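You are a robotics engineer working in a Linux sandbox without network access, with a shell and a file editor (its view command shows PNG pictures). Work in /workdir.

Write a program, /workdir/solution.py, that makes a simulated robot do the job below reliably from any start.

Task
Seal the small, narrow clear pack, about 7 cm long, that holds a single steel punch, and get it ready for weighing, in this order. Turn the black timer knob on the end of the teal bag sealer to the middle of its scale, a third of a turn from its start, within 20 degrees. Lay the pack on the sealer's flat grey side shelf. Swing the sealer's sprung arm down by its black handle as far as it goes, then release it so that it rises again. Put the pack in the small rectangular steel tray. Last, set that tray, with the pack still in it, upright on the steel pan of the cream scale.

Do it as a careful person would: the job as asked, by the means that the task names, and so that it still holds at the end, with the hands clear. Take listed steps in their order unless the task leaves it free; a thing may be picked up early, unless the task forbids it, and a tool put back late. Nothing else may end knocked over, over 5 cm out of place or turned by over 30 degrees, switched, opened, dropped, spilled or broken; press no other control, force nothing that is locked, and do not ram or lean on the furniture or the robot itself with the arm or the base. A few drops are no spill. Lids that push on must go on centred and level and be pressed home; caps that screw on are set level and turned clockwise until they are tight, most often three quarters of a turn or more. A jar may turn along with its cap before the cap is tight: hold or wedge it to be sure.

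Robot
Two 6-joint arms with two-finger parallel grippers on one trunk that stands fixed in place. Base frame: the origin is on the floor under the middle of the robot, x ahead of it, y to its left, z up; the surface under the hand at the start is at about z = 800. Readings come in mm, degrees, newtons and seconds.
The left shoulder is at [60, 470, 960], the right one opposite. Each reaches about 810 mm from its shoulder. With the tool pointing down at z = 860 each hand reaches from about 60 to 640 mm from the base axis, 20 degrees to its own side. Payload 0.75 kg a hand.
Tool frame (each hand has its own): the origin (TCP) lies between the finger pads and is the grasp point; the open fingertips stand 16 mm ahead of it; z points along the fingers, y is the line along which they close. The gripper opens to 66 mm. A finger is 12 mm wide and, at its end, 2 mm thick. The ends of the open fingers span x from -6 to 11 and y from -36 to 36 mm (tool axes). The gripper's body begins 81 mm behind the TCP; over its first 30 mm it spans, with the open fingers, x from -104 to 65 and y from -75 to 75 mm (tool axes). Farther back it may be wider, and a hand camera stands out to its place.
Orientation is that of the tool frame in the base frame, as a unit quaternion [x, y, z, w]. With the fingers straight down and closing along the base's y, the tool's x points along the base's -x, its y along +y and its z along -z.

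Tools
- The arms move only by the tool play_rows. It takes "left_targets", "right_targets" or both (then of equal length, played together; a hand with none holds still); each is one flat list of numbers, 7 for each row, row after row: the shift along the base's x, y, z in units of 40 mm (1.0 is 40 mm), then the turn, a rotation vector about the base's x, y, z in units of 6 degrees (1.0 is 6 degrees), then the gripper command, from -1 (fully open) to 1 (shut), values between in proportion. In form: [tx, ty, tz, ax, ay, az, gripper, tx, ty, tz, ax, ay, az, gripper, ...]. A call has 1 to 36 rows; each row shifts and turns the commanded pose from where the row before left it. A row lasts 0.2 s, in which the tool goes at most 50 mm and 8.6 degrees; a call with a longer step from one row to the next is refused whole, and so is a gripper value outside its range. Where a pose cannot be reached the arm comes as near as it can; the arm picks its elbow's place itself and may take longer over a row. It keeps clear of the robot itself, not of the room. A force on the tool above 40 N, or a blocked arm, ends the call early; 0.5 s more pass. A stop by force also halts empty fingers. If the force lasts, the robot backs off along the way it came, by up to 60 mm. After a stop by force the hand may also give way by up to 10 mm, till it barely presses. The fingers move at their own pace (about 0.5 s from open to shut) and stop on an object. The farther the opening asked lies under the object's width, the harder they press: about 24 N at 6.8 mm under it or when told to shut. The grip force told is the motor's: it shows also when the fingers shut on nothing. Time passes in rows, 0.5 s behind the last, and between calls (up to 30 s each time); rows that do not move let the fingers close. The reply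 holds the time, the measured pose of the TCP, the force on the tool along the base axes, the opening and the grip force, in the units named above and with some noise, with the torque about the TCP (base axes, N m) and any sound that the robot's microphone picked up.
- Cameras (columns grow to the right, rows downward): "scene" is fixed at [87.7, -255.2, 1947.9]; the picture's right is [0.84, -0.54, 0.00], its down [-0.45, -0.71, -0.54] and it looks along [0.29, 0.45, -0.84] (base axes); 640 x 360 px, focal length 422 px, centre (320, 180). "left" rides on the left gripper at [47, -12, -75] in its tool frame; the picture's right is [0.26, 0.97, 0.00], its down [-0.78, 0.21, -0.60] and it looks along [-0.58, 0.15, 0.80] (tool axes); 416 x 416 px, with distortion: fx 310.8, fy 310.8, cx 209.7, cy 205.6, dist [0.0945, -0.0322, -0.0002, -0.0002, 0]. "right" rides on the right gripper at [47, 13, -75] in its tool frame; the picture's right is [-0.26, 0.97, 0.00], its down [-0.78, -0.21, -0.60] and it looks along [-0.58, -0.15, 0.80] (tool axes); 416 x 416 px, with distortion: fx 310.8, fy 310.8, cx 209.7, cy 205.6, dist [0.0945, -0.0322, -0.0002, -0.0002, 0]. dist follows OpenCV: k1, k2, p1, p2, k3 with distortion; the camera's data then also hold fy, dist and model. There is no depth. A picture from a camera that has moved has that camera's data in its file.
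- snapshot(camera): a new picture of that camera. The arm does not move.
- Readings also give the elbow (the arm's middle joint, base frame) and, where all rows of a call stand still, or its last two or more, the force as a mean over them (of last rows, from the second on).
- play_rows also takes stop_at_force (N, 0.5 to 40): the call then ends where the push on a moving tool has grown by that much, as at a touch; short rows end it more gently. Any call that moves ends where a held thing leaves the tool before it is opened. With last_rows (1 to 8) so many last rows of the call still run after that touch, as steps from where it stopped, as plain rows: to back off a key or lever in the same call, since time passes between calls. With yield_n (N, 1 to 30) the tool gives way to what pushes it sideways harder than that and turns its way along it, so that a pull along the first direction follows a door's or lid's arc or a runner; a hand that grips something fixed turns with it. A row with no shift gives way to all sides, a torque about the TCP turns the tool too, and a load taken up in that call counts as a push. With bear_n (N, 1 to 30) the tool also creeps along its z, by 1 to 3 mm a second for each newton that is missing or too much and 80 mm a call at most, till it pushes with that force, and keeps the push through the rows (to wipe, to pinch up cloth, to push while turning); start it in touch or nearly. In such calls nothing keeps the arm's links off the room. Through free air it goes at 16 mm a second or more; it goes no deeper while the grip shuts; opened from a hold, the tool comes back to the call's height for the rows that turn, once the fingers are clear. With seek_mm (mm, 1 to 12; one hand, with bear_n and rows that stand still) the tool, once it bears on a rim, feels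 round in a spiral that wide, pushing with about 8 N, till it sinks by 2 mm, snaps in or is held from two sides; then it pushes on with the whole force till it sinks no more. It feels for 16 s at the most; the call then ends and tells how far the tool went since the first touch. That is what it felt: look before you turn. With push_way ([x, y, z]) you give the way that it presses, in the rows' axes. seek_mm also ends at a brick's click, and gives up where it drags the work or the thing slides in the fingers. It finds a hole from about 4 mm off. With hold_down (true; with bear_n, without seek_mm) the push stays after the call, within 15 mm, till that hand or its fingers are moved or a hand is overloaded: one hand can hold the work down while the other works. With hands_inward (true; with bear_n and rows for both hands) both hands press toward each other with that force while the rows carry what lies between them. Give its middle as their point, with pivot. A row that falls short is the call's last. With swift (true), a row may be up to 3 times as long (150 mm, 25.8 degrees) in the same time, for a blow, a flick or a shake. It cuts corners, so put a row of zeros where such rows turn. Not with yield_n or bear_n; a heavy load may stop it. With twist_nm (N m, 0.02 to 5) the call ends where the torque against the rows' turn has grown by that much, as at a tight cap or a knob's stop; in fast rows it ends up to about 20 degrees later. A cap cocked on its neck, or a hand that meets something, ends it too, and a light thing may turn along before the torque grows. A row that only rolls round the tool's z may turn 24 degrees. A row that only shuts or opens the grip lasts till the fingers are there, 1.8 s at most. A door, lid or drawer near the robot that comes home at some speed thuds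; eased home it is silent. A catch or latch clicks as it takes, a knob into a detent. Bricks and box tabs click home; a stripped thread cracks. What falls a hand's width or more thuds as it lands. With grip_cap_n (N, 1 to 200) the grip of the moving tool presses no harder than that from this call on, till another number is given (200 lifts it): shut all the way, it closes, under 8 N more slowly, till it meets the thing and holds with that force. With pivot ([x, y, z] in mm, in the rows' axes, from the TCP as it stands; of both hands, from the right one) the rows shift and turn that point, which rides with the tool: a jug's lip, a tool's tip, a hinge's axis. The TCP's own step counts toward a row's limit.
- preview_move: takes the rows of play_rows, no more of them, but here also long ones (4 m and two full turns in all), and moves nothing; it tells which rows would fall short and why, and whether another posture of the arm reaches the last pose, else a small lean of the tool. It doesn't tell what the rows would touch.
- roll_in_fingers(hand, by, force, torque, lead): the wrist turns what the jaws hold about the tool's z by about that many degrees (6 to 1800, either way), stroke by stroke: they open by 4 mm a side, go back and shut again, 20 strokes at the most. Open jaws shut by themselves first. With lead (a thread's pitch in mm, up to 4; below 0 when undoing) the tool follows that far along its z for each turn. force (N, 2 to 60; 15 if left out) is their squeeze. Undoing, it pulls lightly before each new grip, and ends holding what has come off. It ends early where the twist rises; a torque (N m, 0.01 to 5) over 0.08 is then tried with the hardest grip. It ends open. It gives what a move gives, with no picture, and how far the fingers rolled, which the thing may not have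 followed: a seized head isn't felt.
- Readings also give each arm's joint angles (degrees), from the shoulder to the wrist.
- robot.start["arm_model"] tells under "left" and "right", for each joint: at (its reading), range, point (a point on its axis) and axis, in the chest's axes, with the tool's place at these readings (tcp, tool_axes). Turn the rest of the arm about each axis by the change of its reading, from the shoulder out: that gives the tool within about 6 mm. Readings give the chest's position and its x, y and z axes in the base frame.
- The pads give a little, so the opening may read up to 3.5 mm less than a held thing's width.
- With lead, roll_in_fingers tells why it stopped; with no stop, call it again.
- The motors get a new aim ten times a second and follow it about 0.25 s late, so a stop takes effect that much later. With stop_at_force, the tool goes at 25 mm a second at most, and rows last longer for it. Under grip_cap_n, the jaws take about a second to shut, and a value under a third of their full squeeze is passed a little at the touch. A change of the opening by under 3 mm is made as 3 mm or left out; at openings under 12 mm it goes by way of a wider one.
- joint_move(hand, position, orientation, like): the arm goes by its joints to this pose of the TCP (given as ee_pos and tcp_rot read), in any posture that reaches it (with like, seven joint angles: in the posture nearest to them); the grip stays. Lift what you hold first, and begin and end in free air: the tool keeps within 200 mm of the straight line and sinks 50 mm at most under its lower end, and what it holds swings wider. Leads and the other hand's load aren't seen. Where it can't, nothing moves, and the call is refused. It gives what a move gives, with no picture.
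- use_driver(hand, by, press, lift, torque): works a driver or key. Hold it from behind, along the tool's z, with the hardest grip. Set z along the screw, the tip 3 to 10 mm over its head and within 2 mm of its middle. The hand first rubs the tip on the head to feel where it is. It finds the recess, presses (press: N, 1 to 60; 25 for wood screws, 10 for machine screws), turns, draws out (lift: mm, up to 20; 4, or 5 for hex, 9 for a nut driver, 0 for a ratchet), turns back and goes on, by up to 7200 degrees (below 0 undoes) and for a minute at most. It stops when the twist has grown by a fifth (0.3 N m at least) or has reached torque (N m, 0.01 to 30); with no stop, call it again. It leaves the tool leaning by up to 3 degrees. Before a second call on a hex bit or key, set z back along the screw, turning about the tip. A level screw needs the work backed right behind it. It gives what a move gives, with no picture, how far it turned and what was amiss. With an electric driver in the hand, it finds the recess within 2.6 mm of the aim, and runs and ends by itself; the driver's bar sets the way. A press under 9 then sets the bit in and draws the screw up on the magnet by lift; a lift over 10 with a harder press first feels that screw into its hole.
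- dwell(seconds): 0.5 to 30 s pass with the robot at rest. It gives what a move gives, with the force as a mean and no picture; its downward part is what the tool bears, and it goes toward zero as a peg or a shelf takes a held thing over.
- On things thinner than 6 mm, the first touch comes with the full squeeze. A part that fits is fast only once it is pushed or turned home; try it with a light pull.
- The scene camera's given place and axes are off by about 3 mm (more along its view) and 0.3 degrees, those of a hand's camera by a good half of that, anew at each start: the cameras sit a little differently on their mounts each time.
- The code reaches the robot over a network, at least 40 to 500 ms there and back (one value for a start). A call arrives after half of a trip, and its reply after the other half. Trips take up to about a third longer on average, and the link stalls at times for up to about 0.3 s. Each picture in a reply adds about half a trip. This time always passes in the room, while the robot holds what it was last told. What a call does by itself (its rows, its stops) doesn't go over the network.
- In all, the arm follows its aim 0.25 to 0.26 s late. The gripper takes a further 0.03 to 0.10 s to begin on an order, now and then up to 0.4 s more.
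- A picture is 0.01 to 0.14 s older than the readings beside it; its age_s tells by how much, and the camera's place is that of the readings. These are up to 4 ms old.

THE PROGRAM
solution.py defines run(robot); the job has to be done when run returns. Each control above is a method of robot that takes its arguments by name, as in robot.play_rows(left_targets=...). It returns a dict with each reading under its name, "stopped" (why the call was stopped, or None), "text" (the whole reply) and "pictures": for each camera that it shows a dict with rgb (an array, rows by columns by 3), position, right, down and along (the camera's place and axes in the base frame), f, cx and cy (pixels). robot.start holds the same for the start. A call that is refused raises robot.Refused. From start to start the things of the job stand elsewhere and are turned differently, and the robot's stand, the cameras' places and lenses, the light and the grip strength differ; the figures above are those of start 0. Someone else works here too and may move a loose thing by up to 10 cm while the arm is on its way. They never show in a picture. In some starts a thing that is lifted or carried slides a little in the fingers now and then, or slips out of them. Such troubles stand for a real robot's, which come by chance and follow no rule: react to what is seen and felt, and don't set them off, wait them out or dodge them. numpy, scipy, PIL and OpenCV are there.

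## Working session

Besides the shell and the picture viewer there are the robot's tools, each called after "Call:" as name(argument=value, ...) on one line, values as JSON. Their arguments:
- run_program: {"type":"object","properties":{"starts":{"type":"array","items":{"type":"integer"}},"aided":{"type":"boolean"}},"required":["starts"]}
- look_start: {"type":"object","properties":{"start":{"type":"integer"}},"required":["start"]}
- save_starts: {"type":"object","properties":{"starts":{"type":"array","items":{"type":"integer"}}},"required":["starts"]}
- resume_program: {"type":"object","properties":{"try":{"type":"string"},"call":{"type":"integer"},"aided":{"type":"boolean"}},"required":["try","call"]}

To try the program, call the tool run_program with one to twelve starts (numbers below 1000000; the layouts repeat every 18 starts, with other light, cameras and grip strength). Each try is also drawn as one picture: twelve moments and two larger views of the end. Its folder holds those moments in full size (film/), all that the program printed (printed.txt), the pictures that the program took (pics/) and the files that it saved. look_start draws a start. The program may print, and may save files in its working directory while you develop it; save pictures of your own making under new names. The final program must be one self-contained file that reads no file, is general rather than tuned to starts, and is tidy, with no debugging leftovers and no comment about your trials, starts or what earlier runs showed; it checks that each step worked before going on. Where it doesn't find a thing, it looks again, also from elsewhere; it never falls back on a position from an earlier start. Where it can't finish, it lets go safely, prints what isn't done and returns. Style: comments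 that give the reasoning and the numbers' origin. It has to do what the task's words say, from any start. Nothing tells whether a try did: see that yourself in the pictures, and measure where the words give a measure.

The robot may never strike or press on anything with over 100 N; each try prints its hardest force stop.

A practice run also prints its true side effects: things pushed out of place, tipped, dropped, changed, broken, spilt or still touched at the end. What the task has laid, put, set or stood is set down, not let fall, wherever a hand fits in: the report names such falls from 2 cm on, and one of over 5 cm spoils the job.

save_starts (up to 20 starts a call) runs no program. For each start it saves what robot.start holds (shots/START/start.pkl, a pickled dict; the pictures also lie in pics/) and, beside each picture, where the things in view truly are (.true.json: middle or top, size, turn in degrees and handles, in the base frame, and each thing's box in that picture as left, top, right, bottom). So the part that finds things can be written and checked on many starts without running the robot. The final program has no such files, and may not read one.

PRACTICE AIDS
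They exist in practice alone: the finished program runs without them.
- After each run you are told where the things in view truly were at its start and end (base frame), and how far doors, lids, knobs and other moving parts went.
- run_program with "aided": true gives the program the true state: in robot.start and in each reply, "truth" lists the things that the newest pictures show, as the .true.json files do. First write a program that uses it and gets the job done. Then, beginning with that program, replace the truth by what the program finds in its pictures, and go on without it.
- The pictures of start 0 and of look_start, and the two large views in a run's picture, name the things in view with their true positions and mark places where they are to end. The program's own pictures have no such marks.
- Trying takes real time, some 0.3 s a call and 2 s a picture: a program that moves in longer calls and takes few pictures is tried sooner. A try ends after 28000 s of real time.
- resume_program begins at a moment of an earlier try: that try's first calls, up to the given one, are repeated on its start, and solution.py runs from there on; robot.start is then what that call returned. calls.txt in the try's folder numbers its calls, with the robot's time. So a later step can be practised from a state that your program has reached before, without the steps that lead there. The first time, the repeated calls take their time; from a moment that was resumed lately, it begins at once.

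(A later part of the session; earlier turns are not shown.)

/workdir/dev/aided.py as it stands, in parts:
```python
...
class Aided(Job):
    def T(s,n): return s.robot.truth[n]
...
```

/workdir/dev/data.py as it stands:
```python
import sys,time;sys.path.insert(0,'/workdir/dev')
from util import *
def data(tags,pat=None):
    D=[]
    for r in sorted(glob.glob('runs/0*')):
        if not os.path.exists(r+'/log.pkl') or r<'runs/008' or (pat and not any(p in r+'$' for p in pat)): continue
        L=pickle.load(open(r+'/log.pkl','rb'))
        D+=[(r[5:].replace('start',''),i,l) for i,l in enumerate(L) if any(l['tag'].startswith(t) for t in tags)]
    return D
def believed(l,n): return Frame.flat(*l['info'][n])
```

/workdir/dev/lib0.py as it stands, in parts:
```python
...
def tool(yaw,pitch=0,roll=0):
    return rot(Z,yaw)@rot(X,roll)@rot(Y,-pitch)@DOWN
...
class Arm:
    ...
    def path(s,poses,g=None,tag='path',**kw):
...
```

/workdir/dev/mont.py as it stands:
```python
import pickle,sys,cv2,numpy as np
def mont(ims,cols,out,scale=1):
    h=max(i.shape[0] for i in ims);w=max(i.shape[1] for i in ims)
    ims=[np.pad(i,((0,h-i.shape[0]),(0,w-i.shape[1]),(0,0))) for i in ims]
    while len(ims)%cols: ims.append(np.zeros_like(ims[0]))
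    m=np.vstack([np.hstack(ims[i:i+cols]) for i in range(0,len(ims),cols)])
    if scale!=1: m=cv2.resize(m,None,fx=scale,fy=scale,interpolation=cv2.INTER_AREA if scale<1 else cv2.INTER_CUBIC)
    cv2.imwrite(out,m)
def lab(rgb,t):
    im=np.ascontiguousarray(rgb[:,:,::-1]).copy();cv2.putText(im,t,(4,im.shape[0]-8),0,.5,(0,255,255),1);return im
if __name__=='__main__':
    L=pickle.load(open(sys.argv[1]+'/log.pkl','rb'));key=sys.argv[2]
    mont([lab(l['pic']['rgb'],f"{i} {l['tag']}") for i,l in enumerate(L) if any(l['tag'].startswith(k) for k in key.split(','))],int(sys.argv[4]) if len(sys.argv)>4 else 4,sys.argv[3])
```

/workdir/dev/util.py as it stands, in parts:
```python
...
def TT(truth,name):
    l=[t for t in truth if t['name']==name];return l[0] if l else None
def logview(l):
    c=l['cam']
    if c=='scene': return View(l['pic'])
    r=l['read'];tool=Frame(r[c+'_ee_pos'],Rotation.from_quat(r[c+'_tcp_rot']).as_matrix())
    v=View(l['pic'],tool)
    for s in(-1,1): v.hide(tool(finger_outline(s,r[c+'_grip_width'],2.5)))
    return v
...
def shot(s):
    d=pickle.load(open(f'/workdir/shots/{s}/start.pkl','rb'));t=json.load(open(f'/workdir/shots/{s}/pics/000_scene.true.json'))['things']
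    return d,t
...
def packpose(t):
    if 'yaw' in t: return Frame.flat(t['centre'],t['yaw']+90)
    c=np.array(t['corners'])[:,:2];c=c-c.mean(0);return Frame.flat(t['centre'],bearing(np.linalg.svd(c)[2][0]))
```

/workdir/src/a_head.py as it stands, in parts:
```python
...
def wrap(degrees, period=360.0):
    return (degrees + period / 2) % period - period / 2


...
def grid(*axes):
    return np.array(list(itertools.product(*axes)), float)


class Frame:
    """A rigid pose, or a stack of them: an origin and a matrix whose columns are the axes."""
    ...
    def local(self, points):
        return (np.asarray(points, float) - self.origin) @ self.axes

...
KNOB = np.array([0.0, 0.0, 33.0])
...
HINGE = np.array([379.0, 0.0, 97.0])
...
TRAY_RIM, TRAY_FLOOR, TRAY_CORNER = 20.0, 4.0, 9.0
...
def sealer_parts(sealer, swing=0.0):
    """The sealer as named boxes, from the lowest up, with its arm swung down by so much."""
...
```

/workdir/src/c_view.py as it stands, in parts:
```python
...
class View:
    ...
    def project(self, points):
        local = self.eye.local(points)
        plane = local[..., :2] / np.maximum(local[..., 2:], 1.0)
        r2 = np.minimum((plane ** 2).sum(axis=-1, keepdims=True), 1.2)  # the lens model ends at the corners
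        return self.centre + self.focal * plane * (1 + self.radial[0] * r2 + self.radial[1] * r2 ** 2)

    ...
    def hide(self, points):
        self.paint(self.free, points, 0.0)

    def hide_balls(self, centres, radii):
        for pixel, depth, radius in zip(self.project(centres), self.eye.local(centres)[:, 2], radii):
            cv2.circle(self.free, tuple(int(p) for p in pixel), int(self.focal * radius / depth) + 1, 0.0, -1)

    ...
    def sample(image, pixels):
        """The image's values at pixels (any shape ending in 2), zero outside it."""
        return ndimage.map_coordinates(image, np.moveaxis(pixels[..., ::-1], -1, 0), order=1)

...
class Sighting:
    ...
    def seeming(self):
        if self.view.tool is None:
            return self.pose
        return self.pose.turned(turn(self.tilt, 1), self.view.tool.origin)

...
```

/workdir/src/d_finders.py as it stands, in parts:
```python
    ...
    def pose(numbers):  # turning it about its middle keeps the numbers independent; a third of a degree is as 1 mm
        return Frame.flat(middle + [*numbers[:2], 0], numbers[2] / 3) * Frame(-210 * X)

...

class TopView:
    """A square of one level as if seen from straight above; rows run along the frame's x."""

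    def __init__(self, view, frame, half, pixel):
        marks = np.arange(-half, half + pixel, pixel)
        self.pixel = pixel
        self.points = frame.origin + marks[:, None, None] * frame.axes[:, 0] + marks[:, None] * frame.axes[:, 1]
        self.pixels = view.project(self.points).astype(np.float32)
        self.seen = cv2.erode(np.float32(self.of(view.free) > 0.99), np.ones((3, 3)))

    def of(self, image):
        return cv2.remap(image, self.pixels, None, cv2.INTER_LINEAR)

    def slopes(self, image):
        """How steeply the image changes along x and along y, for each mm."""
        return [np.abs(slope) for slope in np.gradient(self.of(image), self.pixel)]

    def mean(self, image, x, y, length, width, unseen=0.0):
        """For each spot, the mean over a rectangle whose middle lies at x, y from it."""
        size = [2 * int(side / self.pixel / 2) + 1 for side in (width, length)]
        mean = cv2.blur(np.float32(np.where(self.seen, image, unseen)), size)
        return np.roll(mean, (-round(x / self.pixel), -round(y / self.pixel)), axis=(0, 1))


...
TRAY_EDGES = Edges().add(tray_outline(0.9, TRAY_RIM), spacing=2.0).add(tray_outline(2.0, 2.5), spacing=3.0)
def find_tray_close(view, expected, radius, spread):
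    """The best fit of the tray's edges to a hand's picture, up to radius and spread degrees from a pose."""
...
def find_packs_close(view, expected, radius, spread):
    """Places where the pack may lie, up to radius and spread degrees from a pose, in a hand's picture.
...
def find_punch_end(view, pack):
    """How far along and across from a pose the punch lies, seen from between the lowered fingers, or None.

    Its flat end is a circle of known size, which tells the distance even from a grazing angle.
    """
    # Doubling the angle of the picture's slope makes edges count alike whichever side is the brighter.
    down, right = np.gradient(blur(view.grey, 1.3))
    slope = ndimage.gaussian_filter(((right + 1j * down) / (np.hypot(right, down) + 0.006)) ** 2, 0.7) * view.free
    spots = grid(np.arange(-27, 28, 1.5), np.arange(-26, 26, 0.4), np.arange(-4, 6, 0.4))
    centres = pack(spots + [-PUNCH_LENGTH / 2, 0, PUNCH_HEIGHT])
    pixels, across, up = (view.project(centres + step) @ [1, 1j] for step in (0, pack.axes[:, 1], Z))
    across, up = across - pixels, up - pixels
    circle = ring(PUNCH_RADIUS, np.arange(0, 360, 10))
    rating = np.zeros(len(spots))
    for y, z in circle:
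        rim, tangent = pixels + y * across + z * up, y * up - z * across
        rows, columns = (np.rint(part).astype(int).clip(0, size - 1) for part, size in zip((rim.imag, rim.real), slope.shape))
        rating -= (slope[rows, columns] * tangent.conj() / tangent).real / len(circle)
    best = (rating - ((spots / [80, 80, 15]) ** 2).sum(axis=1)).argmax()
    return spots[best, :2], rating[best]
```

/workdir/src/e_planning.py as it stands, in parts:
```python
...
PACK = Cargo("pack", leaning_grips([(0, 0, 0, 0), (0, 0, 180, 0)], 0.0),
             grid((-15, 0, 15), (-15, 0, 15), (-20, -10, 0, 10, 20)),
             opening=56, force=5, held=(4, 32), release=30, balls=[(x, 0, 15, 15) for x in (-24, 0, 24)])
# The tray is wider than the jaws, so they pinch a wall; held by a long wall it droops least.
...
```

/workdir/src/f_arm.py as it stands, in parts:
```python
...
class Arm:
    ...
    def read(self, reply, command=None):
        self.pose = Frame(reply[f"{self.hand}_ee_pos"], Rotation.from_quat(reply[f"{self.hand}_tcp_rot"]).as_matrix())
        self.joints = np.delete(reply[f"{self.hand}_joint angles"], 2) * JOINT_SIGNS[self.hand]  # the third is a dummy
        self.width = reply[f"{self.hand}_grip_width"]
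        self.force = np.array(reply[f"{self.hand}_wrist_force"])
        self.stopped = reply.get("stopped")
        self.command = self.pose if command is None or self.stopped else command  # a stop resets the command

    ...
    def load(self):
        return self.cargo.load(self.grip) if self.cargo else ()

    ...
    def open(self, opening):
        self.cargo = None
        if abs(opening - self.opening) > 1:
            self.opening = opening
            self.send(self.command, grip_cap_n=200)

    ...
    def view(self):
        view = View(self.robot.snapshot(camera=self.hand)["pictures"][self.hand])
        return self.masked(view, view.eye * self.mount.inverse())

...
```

View /workdir/pics/p0.png

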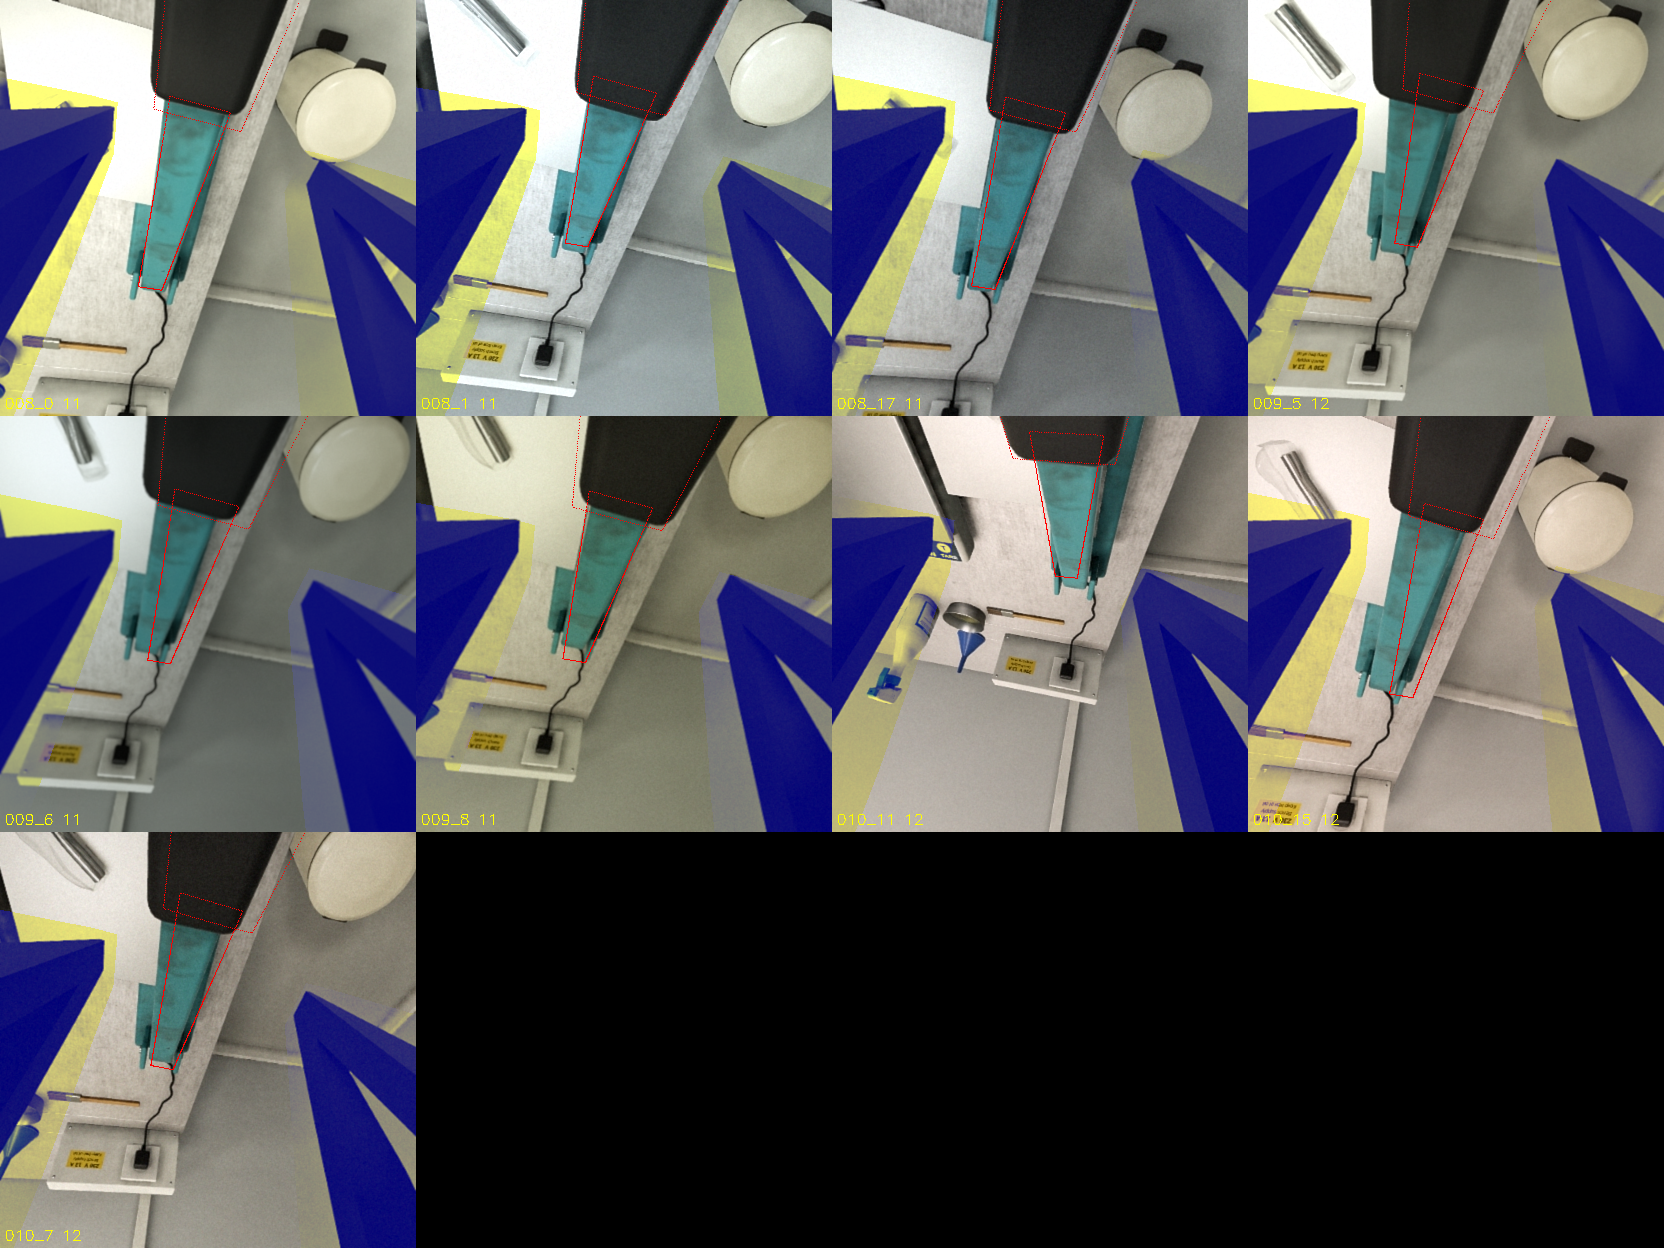

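```bash
cd /workdir && python3 - <<'EOF'
import re
p='src/d_finders.py';s=open(p).read()
s=s.replace('''class TopView:''','''def find_handle(view, sealer):
    """The sealer's pose moved sideways so that its black handle lies where a hand's picture shows it, or None."""
    handle, shifts = sealer_parts(sealer)["handle"], np.arange(-28, 29)

    def shade(*ys):
        strips = handle.frame(grid(range(-335, -314, 2), ys, [handle.high[2] - 4]))
        pixels = view.project(strips + shifts[:, None, None] * sealer.axes[:, 1])
        return view.sample(view.grey, pixels).mean(axis=1)

    contrast = np.minimum(shade(-30, -27, -24), shade(24, 27, 30)) - np.maximum(shade(-20, -17, -14), shade(14, 17, 20))
    if contrast.max() < 0.25:
        return None
    return sealer * Frame(shifts[contrast > 0.8 * contrast.max()].mean() * Y)


class TopView:''')
s=s.replace('''seen from between the lowered fingers, or None.
''','''seen from between the lowered fingers, and a rating.
''')
open(p,'w').write(s)
EOF
cat > dev/t.py <<'EOF'
import sys;sys.path.insert(0,'/workdir/dev')
from data import *
ims=[]
for r,i,l in data(['handle']):
    v=logview(l);e=believed(l,'sealer')
    f=find_handle(v,e)
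    print(r,i,e.origin+KNOB-TT(l['truth'],'sealing time dial')['centre'],f and e.local(f.origin))
for r,i,l in data(['tray','down200']):
    if l['cam']=='scene': continue
    v=logview(l);e=believed(l,'tray');t0=time.time()
    if 'grip' in l['info']:
        g=Frame(*l['info']['grip'][1:]);v.hide(v.tool(g.local(grid((-36, 36), (-12, 12), (3, 34)))))
    s=find_tray_close(v,e,45,20)
    if s is None: print(r,i,l['tag'],'none');continue
    t1=time.time()
    pts=s.seeming()(TRAY_EDGES.points);v.hide_balls(pts,np.full(len(pts),2.5))
    c=find_packs_close(v,s.seeming()+TRAY_FLOOR*Z,35,35)
    print(r,i,l['tag'],s.pose.origin-e.origin,round(wrap(s.pose.yaw-e.yaw,180),1),s.tilt,'%.2f'%s.support,'%.1fs'%(t1-t0),[('%.2f'%a,s.seeming().local(p.origin)[:2].round(),round(wrap(p.yaw-e.yaw,180))) for a,p in c[:2]])
EOF
python3 dev/t.py
```

```text
008_0 11 [8.7 4.1 0. ] [-0.  -2.5  0. ]
008_1 11 [0.  1.6 0. ] [0.  1.5 0. ]
008_17 11 [-1.4 -2.6  0. ] [ 0.  -0.5  0. ]
009_5 12 [-1.5  4.2  0. ] [  0.  -11.5   0. ]
009_6 11 [1.5 6.4 0. ] [ 0.  -5.5  0. ]
009_8 11 [-4.  -1.2  0. ] [-0.   4.5  0. ]
010_11 12 [4.8 3.8 0. ] None
010_15 12 [-0.6  8.5  0. ] [ 0.  -7.5  0. ]
010_7 12 [-8.2  2.1  0. ] [-0. -7.  0.]
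008_17 16 trayheld [ 0.5 -7.3 -0.1] 0.7 [-0.4  1.5 -0. ] 0.99 1.7s []
008_17 18 tray [-2.2 -2.7 -4.4] -0.1 [-1.5  0.7 -0.4] 0.98 1.8s [('1.13', array([ 3., 14.]), 0), ('0.34', array([-34.,   9.]), 5)]
008_17 19 down200 [ -8.2   6.9 -28.2] -2.2 [-0.9  0.2  0. ] 0.72 3.7s [('0.33', array([24., 19.]), 3)]
008_17 21 tray [-2.9  1.6 -2.7] -0.5 [-1.6 -1.   0.4] 0.98 1.5s [('1.13', array([-2., 11.]), 0), ('0.31', array([21., 13.]), 30)]
009_5 17 trayheld [-4.1  8.7  2. ] -2.1 [ 1.1 -0.6  0.7] 0.97 1.7s []
009_5 19 tray [1.3 0.2 1.1] -2.3 [-0.8 -1.6 -0. ] 0.97 1.4s [('1.08', array([2., 8.]), -7), ('0.22', array([28., -1.]), -22)]
009_5 20 down200 [ -9.2 -23.  -29. ] -3.0 [0.4 0.9 0. ] 0.51 4.0s []
009_5 22 tray [ 2.  -0.9  0.6] 0.0 [ 0.2 -1.6  0. ] 0.98 1.5s [('0.97', array([3., 4.]), -15), ('0.13', array([30., -1.]), -35)]
009_8 16 trayheld [-2.9  2.2 -0.9] -3.8 [ 3.1 -0.3 -0. ] 0.99 1.6s []
009_8 18 tray [ 5.2 -2.1 -2.4] -4.9 [ 0.2 -0.8 -0. ] 0.93 1.5s [('1.01', array([8., 0.]), 5), ('0.06', array([-28.,   2.]), -30)]
009_8 19 down200 [  4.2   3.3 -37.1] -8.6 [-3.6  2.5  0.4] 0.76 2.7s [('0.39', array([ 20., -15.]), -38), ('0.08', array([ 9., 30.]), -3)]
009_8 21 tray [ 6.1 -1.7  0. ] 0.5 [ 0.5  0.2 -0.5] 0.97 1.5s [('0.93', array([ 2., -4.]), -5)]
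010_11 17 trayheld [-2.5 -5.8 -2.1] -1.2 [-1.2 -0.5  0.7] 1.00 1.7s []
010_11 19 tray [-0.5  2.1  0.6] -0.2 [ 1.  -0.2 -0.4] 0.96 1.4s [('0.91', array([ 8., -5.]), -6), ('0.07', array([-24.,  -9.]), 4)]
010_11 20 down200 [  7.2  17.3 -20.2] -1.8 [-2.9  4.   0.7] 0.87 3.2s [('0.25', array([ -0., -16.]), -31)]
010_11 22 tray [-2.4  2.9 -2.1] -0.8 [ 0.3 -0.6  0. ] 0.96 1.5s [('0.92', array([ 6., -2.]), 4), ('0.14', array([-24.,  -6.]), -6)]
010_15 17 trayheld [-3.3  3.6  1.5] 1.5 [ 0.4 -0.8  0. ] 0.98 1.9s []
010_15 19 tray [-2.2  1.5  1.4] 0.8 [-0.7 -0.7  0. ] 0.99 1.3s [('1.41', array([-11.,   5.]), -9), ('0.04', array([23.,  8.]), 36)]
010_15 20 down200 [ -9.9  -4.3 -12.7] -2.2 [6.5 3.8 0.8] 0.75 3.9s [('0.15', array([-28.,  18.]), -36), ('0.14', array([-7., -2.]), -26)]
010_15 22 tray [-2.4 -1.5  0.9] -0.4 [-0.7 -0.6  0. ] 0.98 1.3s [('1.14', array([-4.,  7.]), -10), ('0.37', array([35., -2.]), 0)]
010_7 17 trayheld [13.1 -7.9 -1.2] -3.9 [-2.9  1.8  0. ] 0.93 1.5s []
010_7 19 tray [ 3.9 -7.4 -0.3] -3.8 [-3.1 -1.9  0.4] 0.99 1.3s [('1.14', array([-1.,  8.]), -8), ('0.32', array([-29.,   3.]), 27)]
010_7 20 down200 [ 20.6  -8.7 -15.4] -2.0 [-2.5 -3.9 -0.8] 0.78 2.5s [('0.45', array([-10., -21.]), 32), ('0.03', array([-4.,  7.]), -33)]
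010_7 22 tray [  4.8 -11.9   0. ] -2.3 [-2.1  2.   0.4] 0.83 1.5s [('1.01', array([-13.,   6.]), -12), ('0.21', array([-14., -18.]), 13)]
```

```bash
cd /workdir && grep -h "stopped" runs/0{08,09,10}*/printed.txt | cut -c1-260; cat > dev/t.py <<'EOF'
import sys;sys.path.insert(0,'/workdir/dev')
from data import *
R=[]
for r in sorted(glob.glob('runs/0*/calls.pkl')):
    for n,name,h,kw,rd,who in pickle.load(open(r,'rb')):
        j=np.delete(rd[h+'_joint angles'],2);f=np.array(rd[h+'_wrist_force'])
        R.append((np.linalg.norm(f),j[2],r[5:-10],n,name,who[0],f))
R.sort(key=lambda a:-a[0])
for a in R[:25]: print(a)
A=np.array([a[:2] for a in R])
for lo in range(20,150,10):
    m=(A[:,1]>=lo)&(A[:,1]<lo+10)
    if m.any(): print(lo,m.sum(),np.percentile(A[m,0],[50,90,100]))
EOF
python3 dev/t.py
```

```text
55 61.5 l play shut<shut [357.4 213.5 831.8] cmd [0. 0. 0.] got [-1.8 -4.3 -2.7] f [-1.  2. -3.] w 0.0  stopped in row 1 (left hand): the held thing left the tool; the commanded pose is now the measured one
    raise Trouble(f"the {self.hand} arm was {self.stopped}")
<run_path>.Trouble: the left arm was stopped in row 1 (left hand): the held thing left the tool; the commanded pose is now the measured one
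122 155.7 r play lower<take [464.  29. 920.] cmd [-0.8 -1.2 -9.7] got [ 0.6 -1.1 -9.6] f [ 8. 13.  4.] w 55.6  stopped in row 2 (right hand): the force on the tool changed by as much as was asked; the commanded pose now lies on the row's line, as far along as 
51 76.3 l play lower<take [425.7  23.8 828.5] cmd [ -1.6  -0.1 -15.6] got [ -1.6   1.8 -19.2] f [ 2. -3. -1.] w 56.0  stopped in row 2 (left hand): the force on the tool changed by as much as was asked; the commanded pose now lies on the row's line, as far alo
81 111.6 l play lower<put [485.4 148.6 939.3] cmd [  4.6   1.5 -14.5] got [1.  0.3 2.7] f [-16.  13.  -7.] w 11.6  stopped in row 3 (left hand): the force on the tool changed by as much as was asked; the commanded pose now lies on the row's line, as far along 
29 33.2 l play reach<set_timer [360.5 202.3 831.4] cmd [  9.6   7.2 -20.9] got [ 0.1 -1.7 -1.5] f [-4. -0.  2.] w 44.7  stopped in row 3 (left hand): the force on the tool passed its limit at 44 N (the readings are from after the stop); the commanded pose is n
    raise Trouble(f"the {self.hand} arm was {self.stopped}")
<run_path>.Trouble: the left arm was stopped in row 3 (left hand): the force on the tool passed its limit at 44 N (the readings are from after the stop); the commanded pose is now the measured one
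(np.float64(35.07620275913571), np.float64(118.2), '010_start11', 14, 'play_rows', 'reach', array([-26.4,  17.3,  15.3]))
(np.float64(34.843363787097246), np.float64(82.7), '010_start11', 19, 'play_rows', 'set_timer', array([ 0.1, 32.6, 12.3]))
(np.float64(33.6753619134227), np.float64(48.7), '010_start15', 47, 'joint_move', 'go', array([ 19.9, -27.1,  -1.9]))
(np.float64(33.64684234813127), np.float64(49.8), '009_start8', 190, 'play_rows', 'reach', array([-28.5, -16.5,  -6.9]))
(np.float64(33.497611855175585), np.float64(48.9), '010_start15', 48, 'play_rows', 'open', array([ 19. , -27.5,  -2.2]))
(np.float64(33.205571821608494), np.float64(117.2), '010_start11', 29, 'play_rows', 'reach', array([-24.4,  17.4,  14.3]))
(np.float64(32.58726745218138), np.float64(50.0), '009_start8', 86, 'joint_move', 'go', array([18.2, 27. ,  1.3]))
(np.float64(32.51861005639694), np.float64(48.8), '009_start5', 213, 'play_rows', 'reach', array([-26.7, -17.6,  -5.9]))
(np.float64(32.27599727351581), np.float64(43.3), '009_start6', 131, 'play_rows', 'open', array([-18.7, -26.3,  -0.6]))
(np.float64(31.714034748041758), np.float64(106.6), '009_start5', 137, 'play_rows', 'press_on', array([ 0.5,  0.8, 31.7]))
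(np.float64(31.554080560206472), np.float64(50.6), '010_start7', 161, 'play_rows', 'reach', array([-26.2, -17.1,  -4.1]))
(np.float64(31.484281792666003), np.float64(98.7), '009_start6', 121, 'play_rows', 'press_on', array([ 1.4, -3.1, 31.3]))
(np.float64(31.42069381792834), np.float64(46.8), '009_start5', 96, 'play_rows', 'reach', array([ 18.9, -25.1,  -0.2]))
(np.float64(31.223869074795967), np.float64(52.0), '010_start7', 160, 'play_rows', 'reach', array([-26.5, -15.8,  -4.8]))
(np.float64(31.202724240040325), np.float64(118.9), '010_start3', 17, 'play_rows', 'set_timer', array([-22.1,  20.6,   7.8]))
(np.float64(30.905339344521035), np.float64(84.6), '010_start11', 34, 'play_rows', 'set_timer', array([ 0.7, 29.2, 10.1]))
(np.float64(30.878633389449085), np.float64(48.9), '009_start5', 148, 'play_rows', 'reach', array([-17. , -25.7,  -2. ]))
(np.float64(30.877337968160404), np.float64(50.6), '009_start8', 71, 'play_rows', 'reach', array([-18. , -24.5,  -5.4]))
(np.float64(30.761339372660615), np.float64(116.9), '010_start11', 30, 'play_rows', 'reach', array([-24.1,  14.8,  12.1]))
(np.float64(30.67344128069102), np.float64(43.7), '009_start6', 136, 'play_rows', 'lower', array([18.3, 24.6,  0.9]))
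(np.float64(30.642617381679393), np.float64(52.8), '009_start8', 189, 'play_rows', 'reach', array([-26. , -14.9,  -6.4]))
(np.float64(30.37861089648439), np.float64(50.0), '009_start5', 212, 'play_rows', 'reach', array([-24.7, -16.6,  -6.1]))
(np.float64(30.314847847218367), np.float64(43.4), '009_start6', 130, 'joint_move', 'go', array([-16.7, -25.3,   0.1]))
(np.float64(30.20297998542528), np.float64(56.1), '009_start8', 200, 'play_rows', 'open', array([-26.1, -14.9,  -3. ]))
(np.float64(30.18294220250902), np.float64(117.8), '010_start11', 15, 'play_rows', 'reach', array([-23.2,  13.4,  13.9]))
30 3 [26.5 27.1 27.2]
40 109 [13.4 29.6 33.7]
50 235 [11.9 26.5 32.6]
60 85 [11.1 24.7 28.4]
70 52 [13.2 22.  25.2]
80 67 [12.  20.3 34.8]
90 130 [12.7 17.7 31.5]
100 75 [ 9.7 18.4 31.7]
110 99 [ 9.8 24.3 35.1]
120 59 [ 8.2 16.3 21.9]
130 71 [ 9.  13.3 15.9]
140 93 [ 9.8 13.5 16.1]
```

```bash
cd /workdir && python3 -c "
import json
t=json.load(open('shots/0/pics/000_scene.true.json'))
for x in t['things']: print(x)
print({k:v for k,v in t.items() if k!='things'})
"; cat > dev/t.py <<'EOF'
import sys;sys.path.insert(0,'/workdir/dev')
from util import *
for s in range(18):
    d,t=shot(s);k=np.array(TT(t,'sealer arm')['pivot'])-HINGE
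    P=packpose(TT(t,'wrapped punch'));T=TT(t,'small parts tray')
    print(s,k[:2],'pack',(P.origin-k)[:2],round(P.yaw),'tray',(np.array(T['centre'])-k)[:2],T['yaw'],d['pictures']['scene']['position'])
EOF
python3 dev/t.py; grep -h PACK runs/0*/printed.txt
```

```text
{'name': 'sealing time dial', 'centre': [371.0, 400.0, 833.0], 'handles': [[370.0, 400.0, 833.0]], 'moves': 'turns', 'axis': [1.0, 0.0, 0.0], 'pivot': [379.0, 400.0, 833.0], 'now': 0.0, 'shut_open': [0.0, 240.0], 'box': [282, 175, 289, 184]}
{'name': 'wrapped punch', 'centre': [485.0, 154.0, 808.0], 'size': [31.0, 74.0, 24.0], 'yaw': 67.0, 'tilt': 47, 'foot_top_z': [785.0, 830.0], 'box': [348, 221, 372, 230]}
{'name': 'sealer tray', 'top': [560.0, 348.0, 875.0], 'size': [170.0, 160.0], 'yaw': -90.0}
{'name': 'sealer arm', 'centre': [559.0, 400.0, 976.0], 'handles': [[439.0, 400.0, 1048.0]], 'moves': 'turns', 'axis': [0.0, -1.0, 0.0], 'pivot': [750.0, 400.0, 897.0], 'now': -0.0, 'shut_open': [0.0, 22.0], 'box': [284, 110, 392, 139]}
{'name': 'parts tray', 'top': [392.0, -35.0, 804.0], 'size': [117.0, 67.0], 'yaw': 69.0}
{'name': 'small parts tray', 'centre': [392.0, -35.0, 810.0], 'size': [125.0, 75.0, 20.0], 'yaw': 69.0, 'tilt': 0, 'foot_top_z': [800.0, 820.0], 'box': [355, 270, 393, 320]}
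{'name': 'scale pan', 'top': [654.0, 101.0, 870.0], 'size': [210.0, 188.0], 'yaw': 90.0}
{'name': 'inspection stamp', 'centre': [450.0, -700.0, 835.0], 'size': [50.0, 28.0, 70.0], 'yaw': -90.0, 'tilt': 0, 'foot_top_z': [800.0, 870.0]}
{'time_s': 0.0}
0 [371. 400.] pack [ 114. -246.] 157 tray [  21. -435.] 69.0 [  87.7 -255.2 1947.9]
1 [371. 200.] pack [  93. -220.] 93 tray [  38. -344.] -48.0 [ 176.  -195.  1977.8]
2 [371. 200.] pack [  31. -223.] -29 tray [ -29. -376.] -83.0 [ 420.8 -392.9 1961.3]
3 [371. 200.] pack [  80. -230.] -62 tray [ -11. -330.] 5.0 [  61.4  -19.4 1954.8]
4 [321. 200.] pack [  68. -198.] 5 tray [  62. -312.] 106.0 [  23.3 -322.7 1921.5]
5 [321. 200.] pack [  -2. -229.] -112 tray [  -4. -407.] -105.0 [ 294.6 -189.3 2001.1]
6 [371. 200.] pack [  97. -202.] 8 tray [  48. -360.] -135.0 [ 299.2 -143.6 2000.5]
7 [371. 200.] pack [  73. -236.] -164 tray [  73. -378.] 147.0 [ 572.8 -300.7 1963.7]
8 [321. 150.] pack [  92. -207.] -171 tray [  42. -302.] 72.0 [ 414.7  187.  1998.8]
9 [371. 400.] pack [  81. -277.] 83 tray [   6. -431.] -69.0 [  71.6 -220.7 1951.3]
10 [371. 400.] pack [  38. -213.] -13 tray [  10. -449.] 36.0 [ 374.3 -119.2 2022.2]
11 [371. 100.] pack [   0. -279.] -8 tray [ 112. -326.] 103.0 [ 114.1  381.4 2017.7]
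12 [371. 400.] pack [ -34. -144.] -99 tray [  89. -413.] -26.0 [ 562.8 -158.9 2000.4]
13 [371. 400.] pack [ 134. -300.] -130 tray [  11. -423.] 127.0 [ 372.9 -141.3 2020.6]
14 [321. 150.] pack [ -13. -173.] -88 tray [  98. -317.] -42.0 [ 241.7  258.9 1980.3]
15 [321. 250.] pack [ 108. -227.] -88 tray [  30. -399.] 171.0 [ 483.4 -352.9 1949.4]
16 [321. 250.] pack [ 133. -232.] -10 tray [  -7. -342.] -14.0 [  88.  -131.7 1961.7]
17 [321. 350.] pack [ 105. -243.] 91 tray [  29. -408.] -5.0 [ 548.4   75.3 1976.3]
PACK 20 200 14
PACK 20 4 0
PACK 20 10 0
PACK 20 200 0
PACK 35 200 0
PACK [ 191.3 -108.3   75. ]
    arm,aims=j.take(PACK,tray_goals(j.tray));like=plan_placing(arm.hand,arm.joints,PACK,arm.grip,aims,j.boxes('pack'))[0]*arm.grip
PACK [ 136.8 -106.9   75. ]
    arm,aims=j.take(PACK,tray_goals(j.tray));like=plan_placing(arm.hand,arm.joints,PACK,arm.grip,aims,j.boxes('pack'))[0]*arm.grip
PACK [186.8 -84.5  75. ]
PACK [ 1.2 11.1  4. ]
TRAY [-4.   5.2 70. ] PACK [0.6 7.8 4. ]
PACK [152.1 -96.8  75. ]
PACK [-4.1 -0.1  4. ]
TRAY [ 1.8 -2.3 70. ] PACK [-3.4  2.2  4. ]
PACK [140.  -95.7  75. ]
    arm,aims=j.take(PACK,tray_goals(j.tray));like=plan_placing(arm.hand,arm.joints,PACK,arm.grip,aims,j.boxes('pack'))[0]*arm.grip
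PACK [ 148.4 -116.6   75. ]
PACK [ 0.9 -2.9  4. ]
TRAY [ 0.6  1.9 70. ] PACK [ 0.4 -0.9  4. ]
PACK [ 143.1 -103.    75. ]
PACK [ 3.6 -6.1  4. ]
TRAY [-4.1  2.  70. ] PACK [ 1.7 -4.8  4. ]
PACK [ 168.1 -122.3   75. ]
PACK [-2.4  2.7  4. ]
TRAY [-0.3 -0.5 70. ] PACK [-2.2  2.1  4. ]
PACK [ 149.3 -109.3   75. ]
PACK [2.6 5.2 4. ]
TRAY [ 5.2  0.3 70. ] PACK [-17.   -0.8   4. ]
```

```bash
cd /workdir && cat dev/tplan.py; grep -n "take\|shut" runs/009_start6/printed.txt | sed -n 1,60p | cut -c1-200; tail -12 runs/009_start6/printed.txt | cut -c1-250
```

```text
import sys,time;sys.path.insert(0,'/workdir/dev')
from util import *
def desc(p,cargo,goals,boxes):
    if p is None: return 'NONE'
    g,path=plan_placing(p.hand,p.joints,cargo,p.grip,goals,boxes)
    return f"{p.hand[0]} c{p.cost:.1f} pitch{np.degrees(np.arccos(-p.tool.axes[2,2])):.0f} ->{lean(p.grip):.0f} q4 {p.joints[4]:.0f} {'short' if abs(p.grip.origin[0])>50 else ''}"
rng=np.random.default_rng(int(sys.argv[1]))
for s in range(18):
    d,t=shot(s);k=Frame(np.array(TT(t,'sealer arm')['pivot'])-HINGE);sc=k+[283,-299,0]
    T=TT(t,'small parts tray');tray=Frame.flat(np.array(T['centre'])-10*Z,T['yaw']);P=packpose(TT(t,'wrapped punch'))+-8*Z;P=Frame.flat(P.origin,P.yaw-8)
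    B={**FURNITURE,**sealer_parts(k),'scale':scale_box(sc)}
    if int(sys.argv[1]):
        while 1:
            P2=Frame.flat(P.origin+[*ring(rng.uniform(0,100),rng.uniform(0,360)),0],P.yaw+rng.uniform(-30,30));t2=Frame.flat(tray.origin+[*ring(rng.uniform(0,100),rng.uniform(0,360)),0],tray.yaw+rng.uniform(-30,30))
            BB=[b for n,b in B.items() if n!='bench']
            if min(b.distance(x.corners()+[0,0,40*i]).min() for b in BB for x in(pack_box(P2),tray_box(t2)) for i in (0,1))>10 and tray_box(t2).distance(P2.origin)>45 and min(P2.origin[0],t2.origin[0])>k.origin[0]-40: break
        P,tray=P2,t2
    t0=time.time()
    b={**B,'tray':tray_box(tray)};g=with_onward_costs(PACK,shelf_goals(k),tray_goals(tray),b,6)
    def go(cargo,P,g,b):
        p=plan_taking(cargo,P,g,b);o=''
        if p is None:
            st=with_onward_costs(cargo,bench_goals(k,cargo,b),g,b);p=plan_taking(cargo,P,st,b);o='STOP '+desc(p,cargo,st,b)+' -> '
            if p is None: return o,None
            P=plan_placing(p.hand,p.joints,cargo,p.grip,st,b)[0];p=plan_taking(cargo,P,g,b)
        return o+desc(p,cargo,g,b),p and plan_placing(p.hand,p.joints,cargo,p.grip,g,b)[0]
    o,goal=go(PACK,P,g,b)
    if goal is not None: o+=f' at{k.local(goal.origin)[:2]} {goal.yaw:.0f} | '+go(PACK,goal,tray_goals(tray),b)[0]
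    o+=' | '+go(TRAY,tray,pan_goals(sc),B)[0]
    print(s,k.origin[:2],o,'%.1fs'%(time.time()-t0),(P.origin[:2],round(P.yaw),tray.origin[:2],round(tray.yaw)) if 'NONE' in o else '',flush=True)
20:17 22.8 l play shut<shut [364.2 211.7 835.4] cmd [0. 0. 0.] got [ 1.5 -1.6  0.6] f [-6.  8.  5.] w 22.6  
21:18 23.7 l play shut<shut [364.2 211.6 835.3] cmd [0. 0. 0.] got [ 0.  -0.1 -0.1] f [-8.  7.  6.] w 22.6  
38:34 48.0 l play shut<shut [364.6 211.9 835.9] cmd [0. 0. 0.] got [ 1.8 -1.4  0.7] f [-4.  4.  5.] w 22.7  
39:35 48.9 l play shut<shut [364.6 211.9 835.9] cmd [0. 0. 0.] got [0. 0. 0.] f [-5.  4.  5.] w 22.7  
59:53 78.3 r join go<take [462.3  -4.2 850.4] cmd [-0.4  2.2  4.5] got [ 46.7   0.2 -26.2] f [3. 6. 5.] w 66.0 [ 62.  48.  69. -58.  53.  95.] 
60:54 79.3 r play open<take [462.2  -4.2 849.9] cmd [0. 0. 0.] got [-0.1  0.  -0.5] f [4. 5. 5.] w 56.0  
61:55 80.4 r play reach<take [461.6  -3.4 848.4] cmd [-0.3  2.2  5. ] got [-0.6  0.8 -1.5] f [ 6. 11.  2.] w 56.0  
62:56 81.4 r play reach<take [460.8  -3.4 847.2] cmd [0.3 1.4 6.5] got [-0.8  0.  -1.2] f [ 1.  1. -1.] w 56.0  
63:57 82.3 r play reach<take [460.2  -2.7 847.5] cmd [1.1 1.4 7.7] got [-0.6  0.7  0.3] f [-0. -4. -3.] w 56.0  
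64:58 83.3 r play reach<take [459.9  -2.5 849.1] cmd [1.7 0.7 7.4] got [-0.3  0.2  1.6] f [-1. -3. -6.] w 56.0  
65:59 84.3 r play lower<take [461.9  -1.6 851.2] cmd [ 2.   0.5 -6.2] got [2.  0.9 2.1] f [-5. -7. -2.] w 56.0  
66:60 85.7 r play lower<take [464.3   2.6 852.5] cmd [ -0.   -0.4 -16.3] got [2.4 4.2 1.3] f [1. 5. 4.] w 56.0  
67:61 87.5 r play lower<take [463.5  -1.5 830.2] cmd [ -2.4  -4.6 -24.6] got [ -0.8  -4.1 -22.3] f [3. 6. 4.] w 56.0  
75:69 95.3 r play lower<take [465.6  -3.2 810.2] cmd [0.  0.  7.1] got [-0.5 -0.1 -0.8] f [-3. -6.  7.] w 56.4  
77:71 100.0 r play shut<shut [468.9  -6.4 810.7] cmd [0. 0. 0.] got [ 3.3 -3.2  0.5] f [ -2. -10.   8.] w 16.8  
78:72 101.6 r play shut<shut [468.9  -6.3 810.9] cmd [0. 0. 0.] got [0.  0.1 0.2] f [-2. -8.  8.] w 12.8  
79:73 102.6 r play shut<shut [468.9  -6.3 811. ] cmd [0. 0. 0.] got [0.  0.  0.1] f [-2. -8.  8.] w 12.8  
80:74 104.8 r play reach<take [453.6  -4.1 818.6] cmd [-7.   4.3 39.2] got [-15.3   2.2   7.6] f [ 7. 12. -9.] w 9.9  
81:75 106.0 r play reach<take [459.1  -0.7 845.1] cmd [ 8.3  2.1 31.6] got [ 5.5  3.4 26.5] f [-1. -3. -8.] w 9.8  
110:103 143.0 l play shut<shut [ 466.4  205.5 1103.2] cmd [0. 0. 0.] got [ 2.4 -2.9 -1.3] f [2. 1. 3.] w 0.0  
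111:104 143.9 l play shut<shut [ 466.4  205.4 1103. ] cmd [0. 0. 0.] got [ 0.  -0.1 -0.2] f [0. 1. 3.] w 0.0  
137:130 179.2 r join go<take [501.6 101.5 915.1] cmd [ 4.3  2.3 14.7] got [ 40.   42.2 -16.4] f [-17. -25.   0.] w 65.8 [ 54.  54.  43. -11.  36.  14.] 
138:131 180.4 r play open<take [502.8 102.  916.2] cmd [0. 0. 0.] got [1.2 0.5 1.1] f [-19. -26.  -1.] w 55.8  
139:132 181.5 r play reach<take [506.5 102.8 923.7] cmd [ 3.1  1.8 13.6] got [3.7 0.8 7.5] f [-16. -23.  -0.] w 55.8  
140:133 182.5 r play reach<take [505.3 105.1 924.8] cmd [-0.6  1.   6.1] got [-1.2  2.3  1.1] f [ -9. -10.  -2.] w 55.8  
141:134 183.5 r play reach<take [506.6 104.  925.2] cmd [ 0.6 -1.3  5. ] got [ 1.3 -1.1  0.4] f [-2. -2. -2.] w 55.8  
142:135 184.5 r play reach<take [507.9 103.2 925.8] cmd [-0.7 -0.2  4.6] got [ 1.3 -0.8  0.6] f [ 9. 12. -3.] w 55.8  
143:136 185.6 r play lower<take [506.4 102.9 918.2] cmd [-2.   0.6 -7.9] got [-1.5 -0.3 -7.6] f [18. 25.  1.] w 55.8  
144:137 186.8 r play lower<take [506.1 103.8 914.8] cmd [-0.5  0.9 -8.3] got [-0.3  0.9 -3.4] f [16. 22.  2.] w 55.8  
145:138 188.0 r play lower<take [505.5 103.8 909.2] cmd [ -0.2  -0.  -11.9] got [-0.6  0.  -5.6] f [11. 17.  2.] w 55.8  
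158:151 200.8 r play lower<take [505.9 106.1 886.3] cmd [0.  0.  8.9] got [-0.7 -0.4 -1.1] f [2. 3. 4.] w 55.9  
160:153 205.3 r play shut<shut [512.1 101.  886.2] cmd [0. 0. 0.] got [ 6.2 -5.1 -0.1] f [12. 12.  5.] w 12.4  
161:154 206.3 r play shut<shut [512.1 101.  886.2] cmd [0. 0. 0.] got [0. 0. 0.] f [11. 12.  5.] w 12.4  
162:155 208.2 r play reach<take [497.9 105.1 900.4] cmd [-6.2  2.8 40. ] got [-14.2   4.1  14.2] f [-12. -17.  -6.] w 3.9  
165:    arm,aims=j.take(PACK,tray_goals(j.tray));like=plan_placing(arm.hand,arm.joints,PACK,arm.grip,aims,j.boxes('pack'))[0]*arm.grip
167:  File "solution.py", line 1168, in take
    arm,aims=j.take(PACK,tray_goals(j.tray));like=plan_placing(arm.hand,arm.joints,PACK,arm.grip,aims,j.boxes('pack'))[0]*arm.grip
             ~~~~~~^^^^^^^^^^^^^^^^^^^^^^^^^
  File "solution.py", line 1168, in take
    arm.reach(plan.tool + (HOVER + early) * Z, 6, mm=10)
    ~~~~~~~~~^^^^^^^^^^^^^^^^^^^^^^^^^^^^^^^^^^^^^^^^^^^
  File "solution.py", line 956, in reach
    self.play(stop, mm=mm)
    ~~~~~~~~~^^^^^^^^^^^^^
  File "solution.py", line 947, in play
    raise Trouble(f"the {name} slipped out of the fingers")
<run_path>.Trouble: the pack slipped out of the fingers
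```

```bash
cd /workdir && time python3 dev/tplan.py $(seq 0 17) 2>&1 | cut -c1-250
```

```text
0 [371. 400.] l c0.8 pitch0 ->-0 q4 73  at[ 189. -110.] -135 | l c0.2 pitch25 ->25 q4 71  | l c0.5 pitch40 ->40 q4 53  1.4s 
1 [371. 200.] r c4.2 pitch35 ->50 q4 -45  at[ 145. -110.] 60 | r c1.4 pitch50 ->35 q4 32  | r c0.5 pitch40 ->40 q4 75  0.9s 
2 [371. 200.] l c2.1 pitch35 ->35 q4 31  at[ 165. -110.] 15 | l c1.4 pitch40 ->40 q4 66  | r c0.5 pitch40 ->40 q4 47  1.0s 
3 [371. 200.] r c4.7 pitch35 ->50 q4 64  at[ 145. -110.] -120 | r c1.4 pitch50 ->35 q4 32  | r c0.5 pitch40 ->40 q4 35  0.9s 
4 [321. 200.] l c1.9 pitch30 ->30 q4 55  at[145. -85.] 45 | l c0.5 pitch30 ->30 q4 87  | r c0.1 pitch30 ->30 q4 47  1.6s 
5 [321. 200.] l c1.8 pitch25 ->25 q4 60  at[ 145. -110.] 45 | r c0.8 pitch40 ->40 q4 45  | r c0.2 pitch30 ->30 q4 30  1.4s 
6 [371. 200.] r c5.7 pitch50 ->50 q4 52  at[ 145. -110.] 45 | r c2.4 pitch45 ->30 q4 41  | r c1.9 pitch40 ->40 q4 75 short 0.9s 
7 [371. 200.] r c4.1 pitch35 ->50 q4 44  at[ 145. -110.] -135 | r c1.4 pitch50 ->35 q4 31  | r c0.5 pitch40 ->40 q4 59  0.9s 
8 [321. 150.] r c2.9 pitch30 ->30 q4 49  at[ 145. -110.] -135 | r c0.3 pitch30 ->30 q4 54  | r c0.1 pitch25 ->25 q4 34  1.4s 
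9 [371. 400.] l c0.1 pitch20 ->20 q4 89  at[189. -85.] 75 | l c0.0 pitch20 ->20 q4 87  | l c0.8 pitch40 ->40 q4 23  1.2s 
10 [371. 400.] l c2.2 pitch20 ->20 q4 34  at[189. -85.] 60 | l c2.2 pitch35 ->35 q4 78  | l c1.3 pitch40 ->40 q4 87  1.1s 
11 [371. 100.] r c1.1 pitch30 ->30 q4 48  at[ 145. -110.] 30 | r c0.4 pitch30 ->30 q4 56  | r c0.1 pitch30 ->30 q4 58  1.0s 
12 [371. 400.] l c0.1 pitch20 ->20 q4 64  at[189. -85.] -120 | l c0.1 pitch25 ->25 q4 78  | l c0.5 pitch40 ->40 q4 37  1.1s 
13 [371. 400.] l c0.7 pitch30 ->30 q4 82  at[189. -85.] -120 | l c0.0 pitch20 ->20 q4 78  | l c1.1 pitch35 ->35 q4 25  1.1s 
14 [321. 150.] r c0.9 pitch30 ->30 q4 30  at[ 145. -110.] -120 | r c0.2 pitch30 ->30 q4 55  | r c0.1 pitch25 ->25 q4 61  1.3s 
15 [321. 250.] l c4.5 pitch10 ->-0 q4 70  at[ 145. -110.] 60 | r c1.6 pitch50 ->35 q4 33  | r c0.4 pitch40 ->40 q4 52  1.2s 
16 [321. 250.] l c2.8 pitch22 ->20 q4 68  at[165. -85.] 45 | l c0.4 pitch25 ->25 q4 80  | r c0.4 pitch40 ->40 q4 87  1.2s 
17 [321. 350.] l c0.5 pitch15 ->15 q4 86  at[189. -85.] 60 | l c0.2 pitch25 ->25 q4 79  | l c0.4 pitch40 ->40 q4 55  1.3s 
real	0m21.673s
user	0m20.379s
sys	0m0.996s
```

```bash
cd /workdir && sed -i 's/opening=56, force=5/opening=64, force=5/' src/e_planning.py && (for s in 1 2 3; do python3 dev/tplan.py $s; done > /tmp/a.txt 2>&1 &) ; sleep 3; cd /workdir; sleep 75; sed -i 's/(-20, -10, 0, 10, 20))/(-10, 0, 10))/' src/e_planning.py; for s in 1 2 3; do python3 dev/tplan.py $s; done > /tmp/b.txt 2>&1; grep -c . /tmp/a.txt /tmp/b.txt; grep "NONE\|STOP" /tmp/a.txt | cut -c1-260; echo; grep "NONE\|STOP" /tmp/b.txt | cut -c1-260
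```

```text
/tmp/a.txt:54
/tmp/b.txt:54
14 [321. 150.] STOP l c5.7 pitch36 ->30 q4 33  -> r c0.8 pitch30 ->30 q4 86  at[ 145. -110.] 45 | r c0.2 pitch30 ->30 q4 54  | r c0.1 pitch25 ->25 q4 65  3.7s 
10 [371. 400.] l c6.0 pitch20 ->20 q4 43  at[189. -85.] 45 | STOP l c0.3 pitch15 ->15 q4 73  -> r c0.6 pitch20 ->20 q4 57  | l c2.2 pitch35 ->35 q4 32 short 2.0s 

13 [371. 400.] STOP r c0.4 pitch30 ->30 q4 43  -> l c0.1 pitch20 ->20 q4 60  at[189. -85.] 60 | l c0.1 pitch20 ->20 q4 78  | l c0.8 pitch40 ->40 q4 25  3.2s 
14 [321. 150.] STOP NONE ->  | r c0.1 pitch25 ->25 q4 65  2.1s (array([401.1,   3.4]), -73, array([ 406.3, -221.5]), -60)
10 [371. 400.] l c6.0 pitch20 ->20 q4 43  at[189. -85.] 45 | STOP l c0.3 pitch15 ->15 q4 73  -> r c0.6 pitch20 ->20 q4 57  | l c2.2 pitch35 ->35 q4 32 short 1.9s 
```

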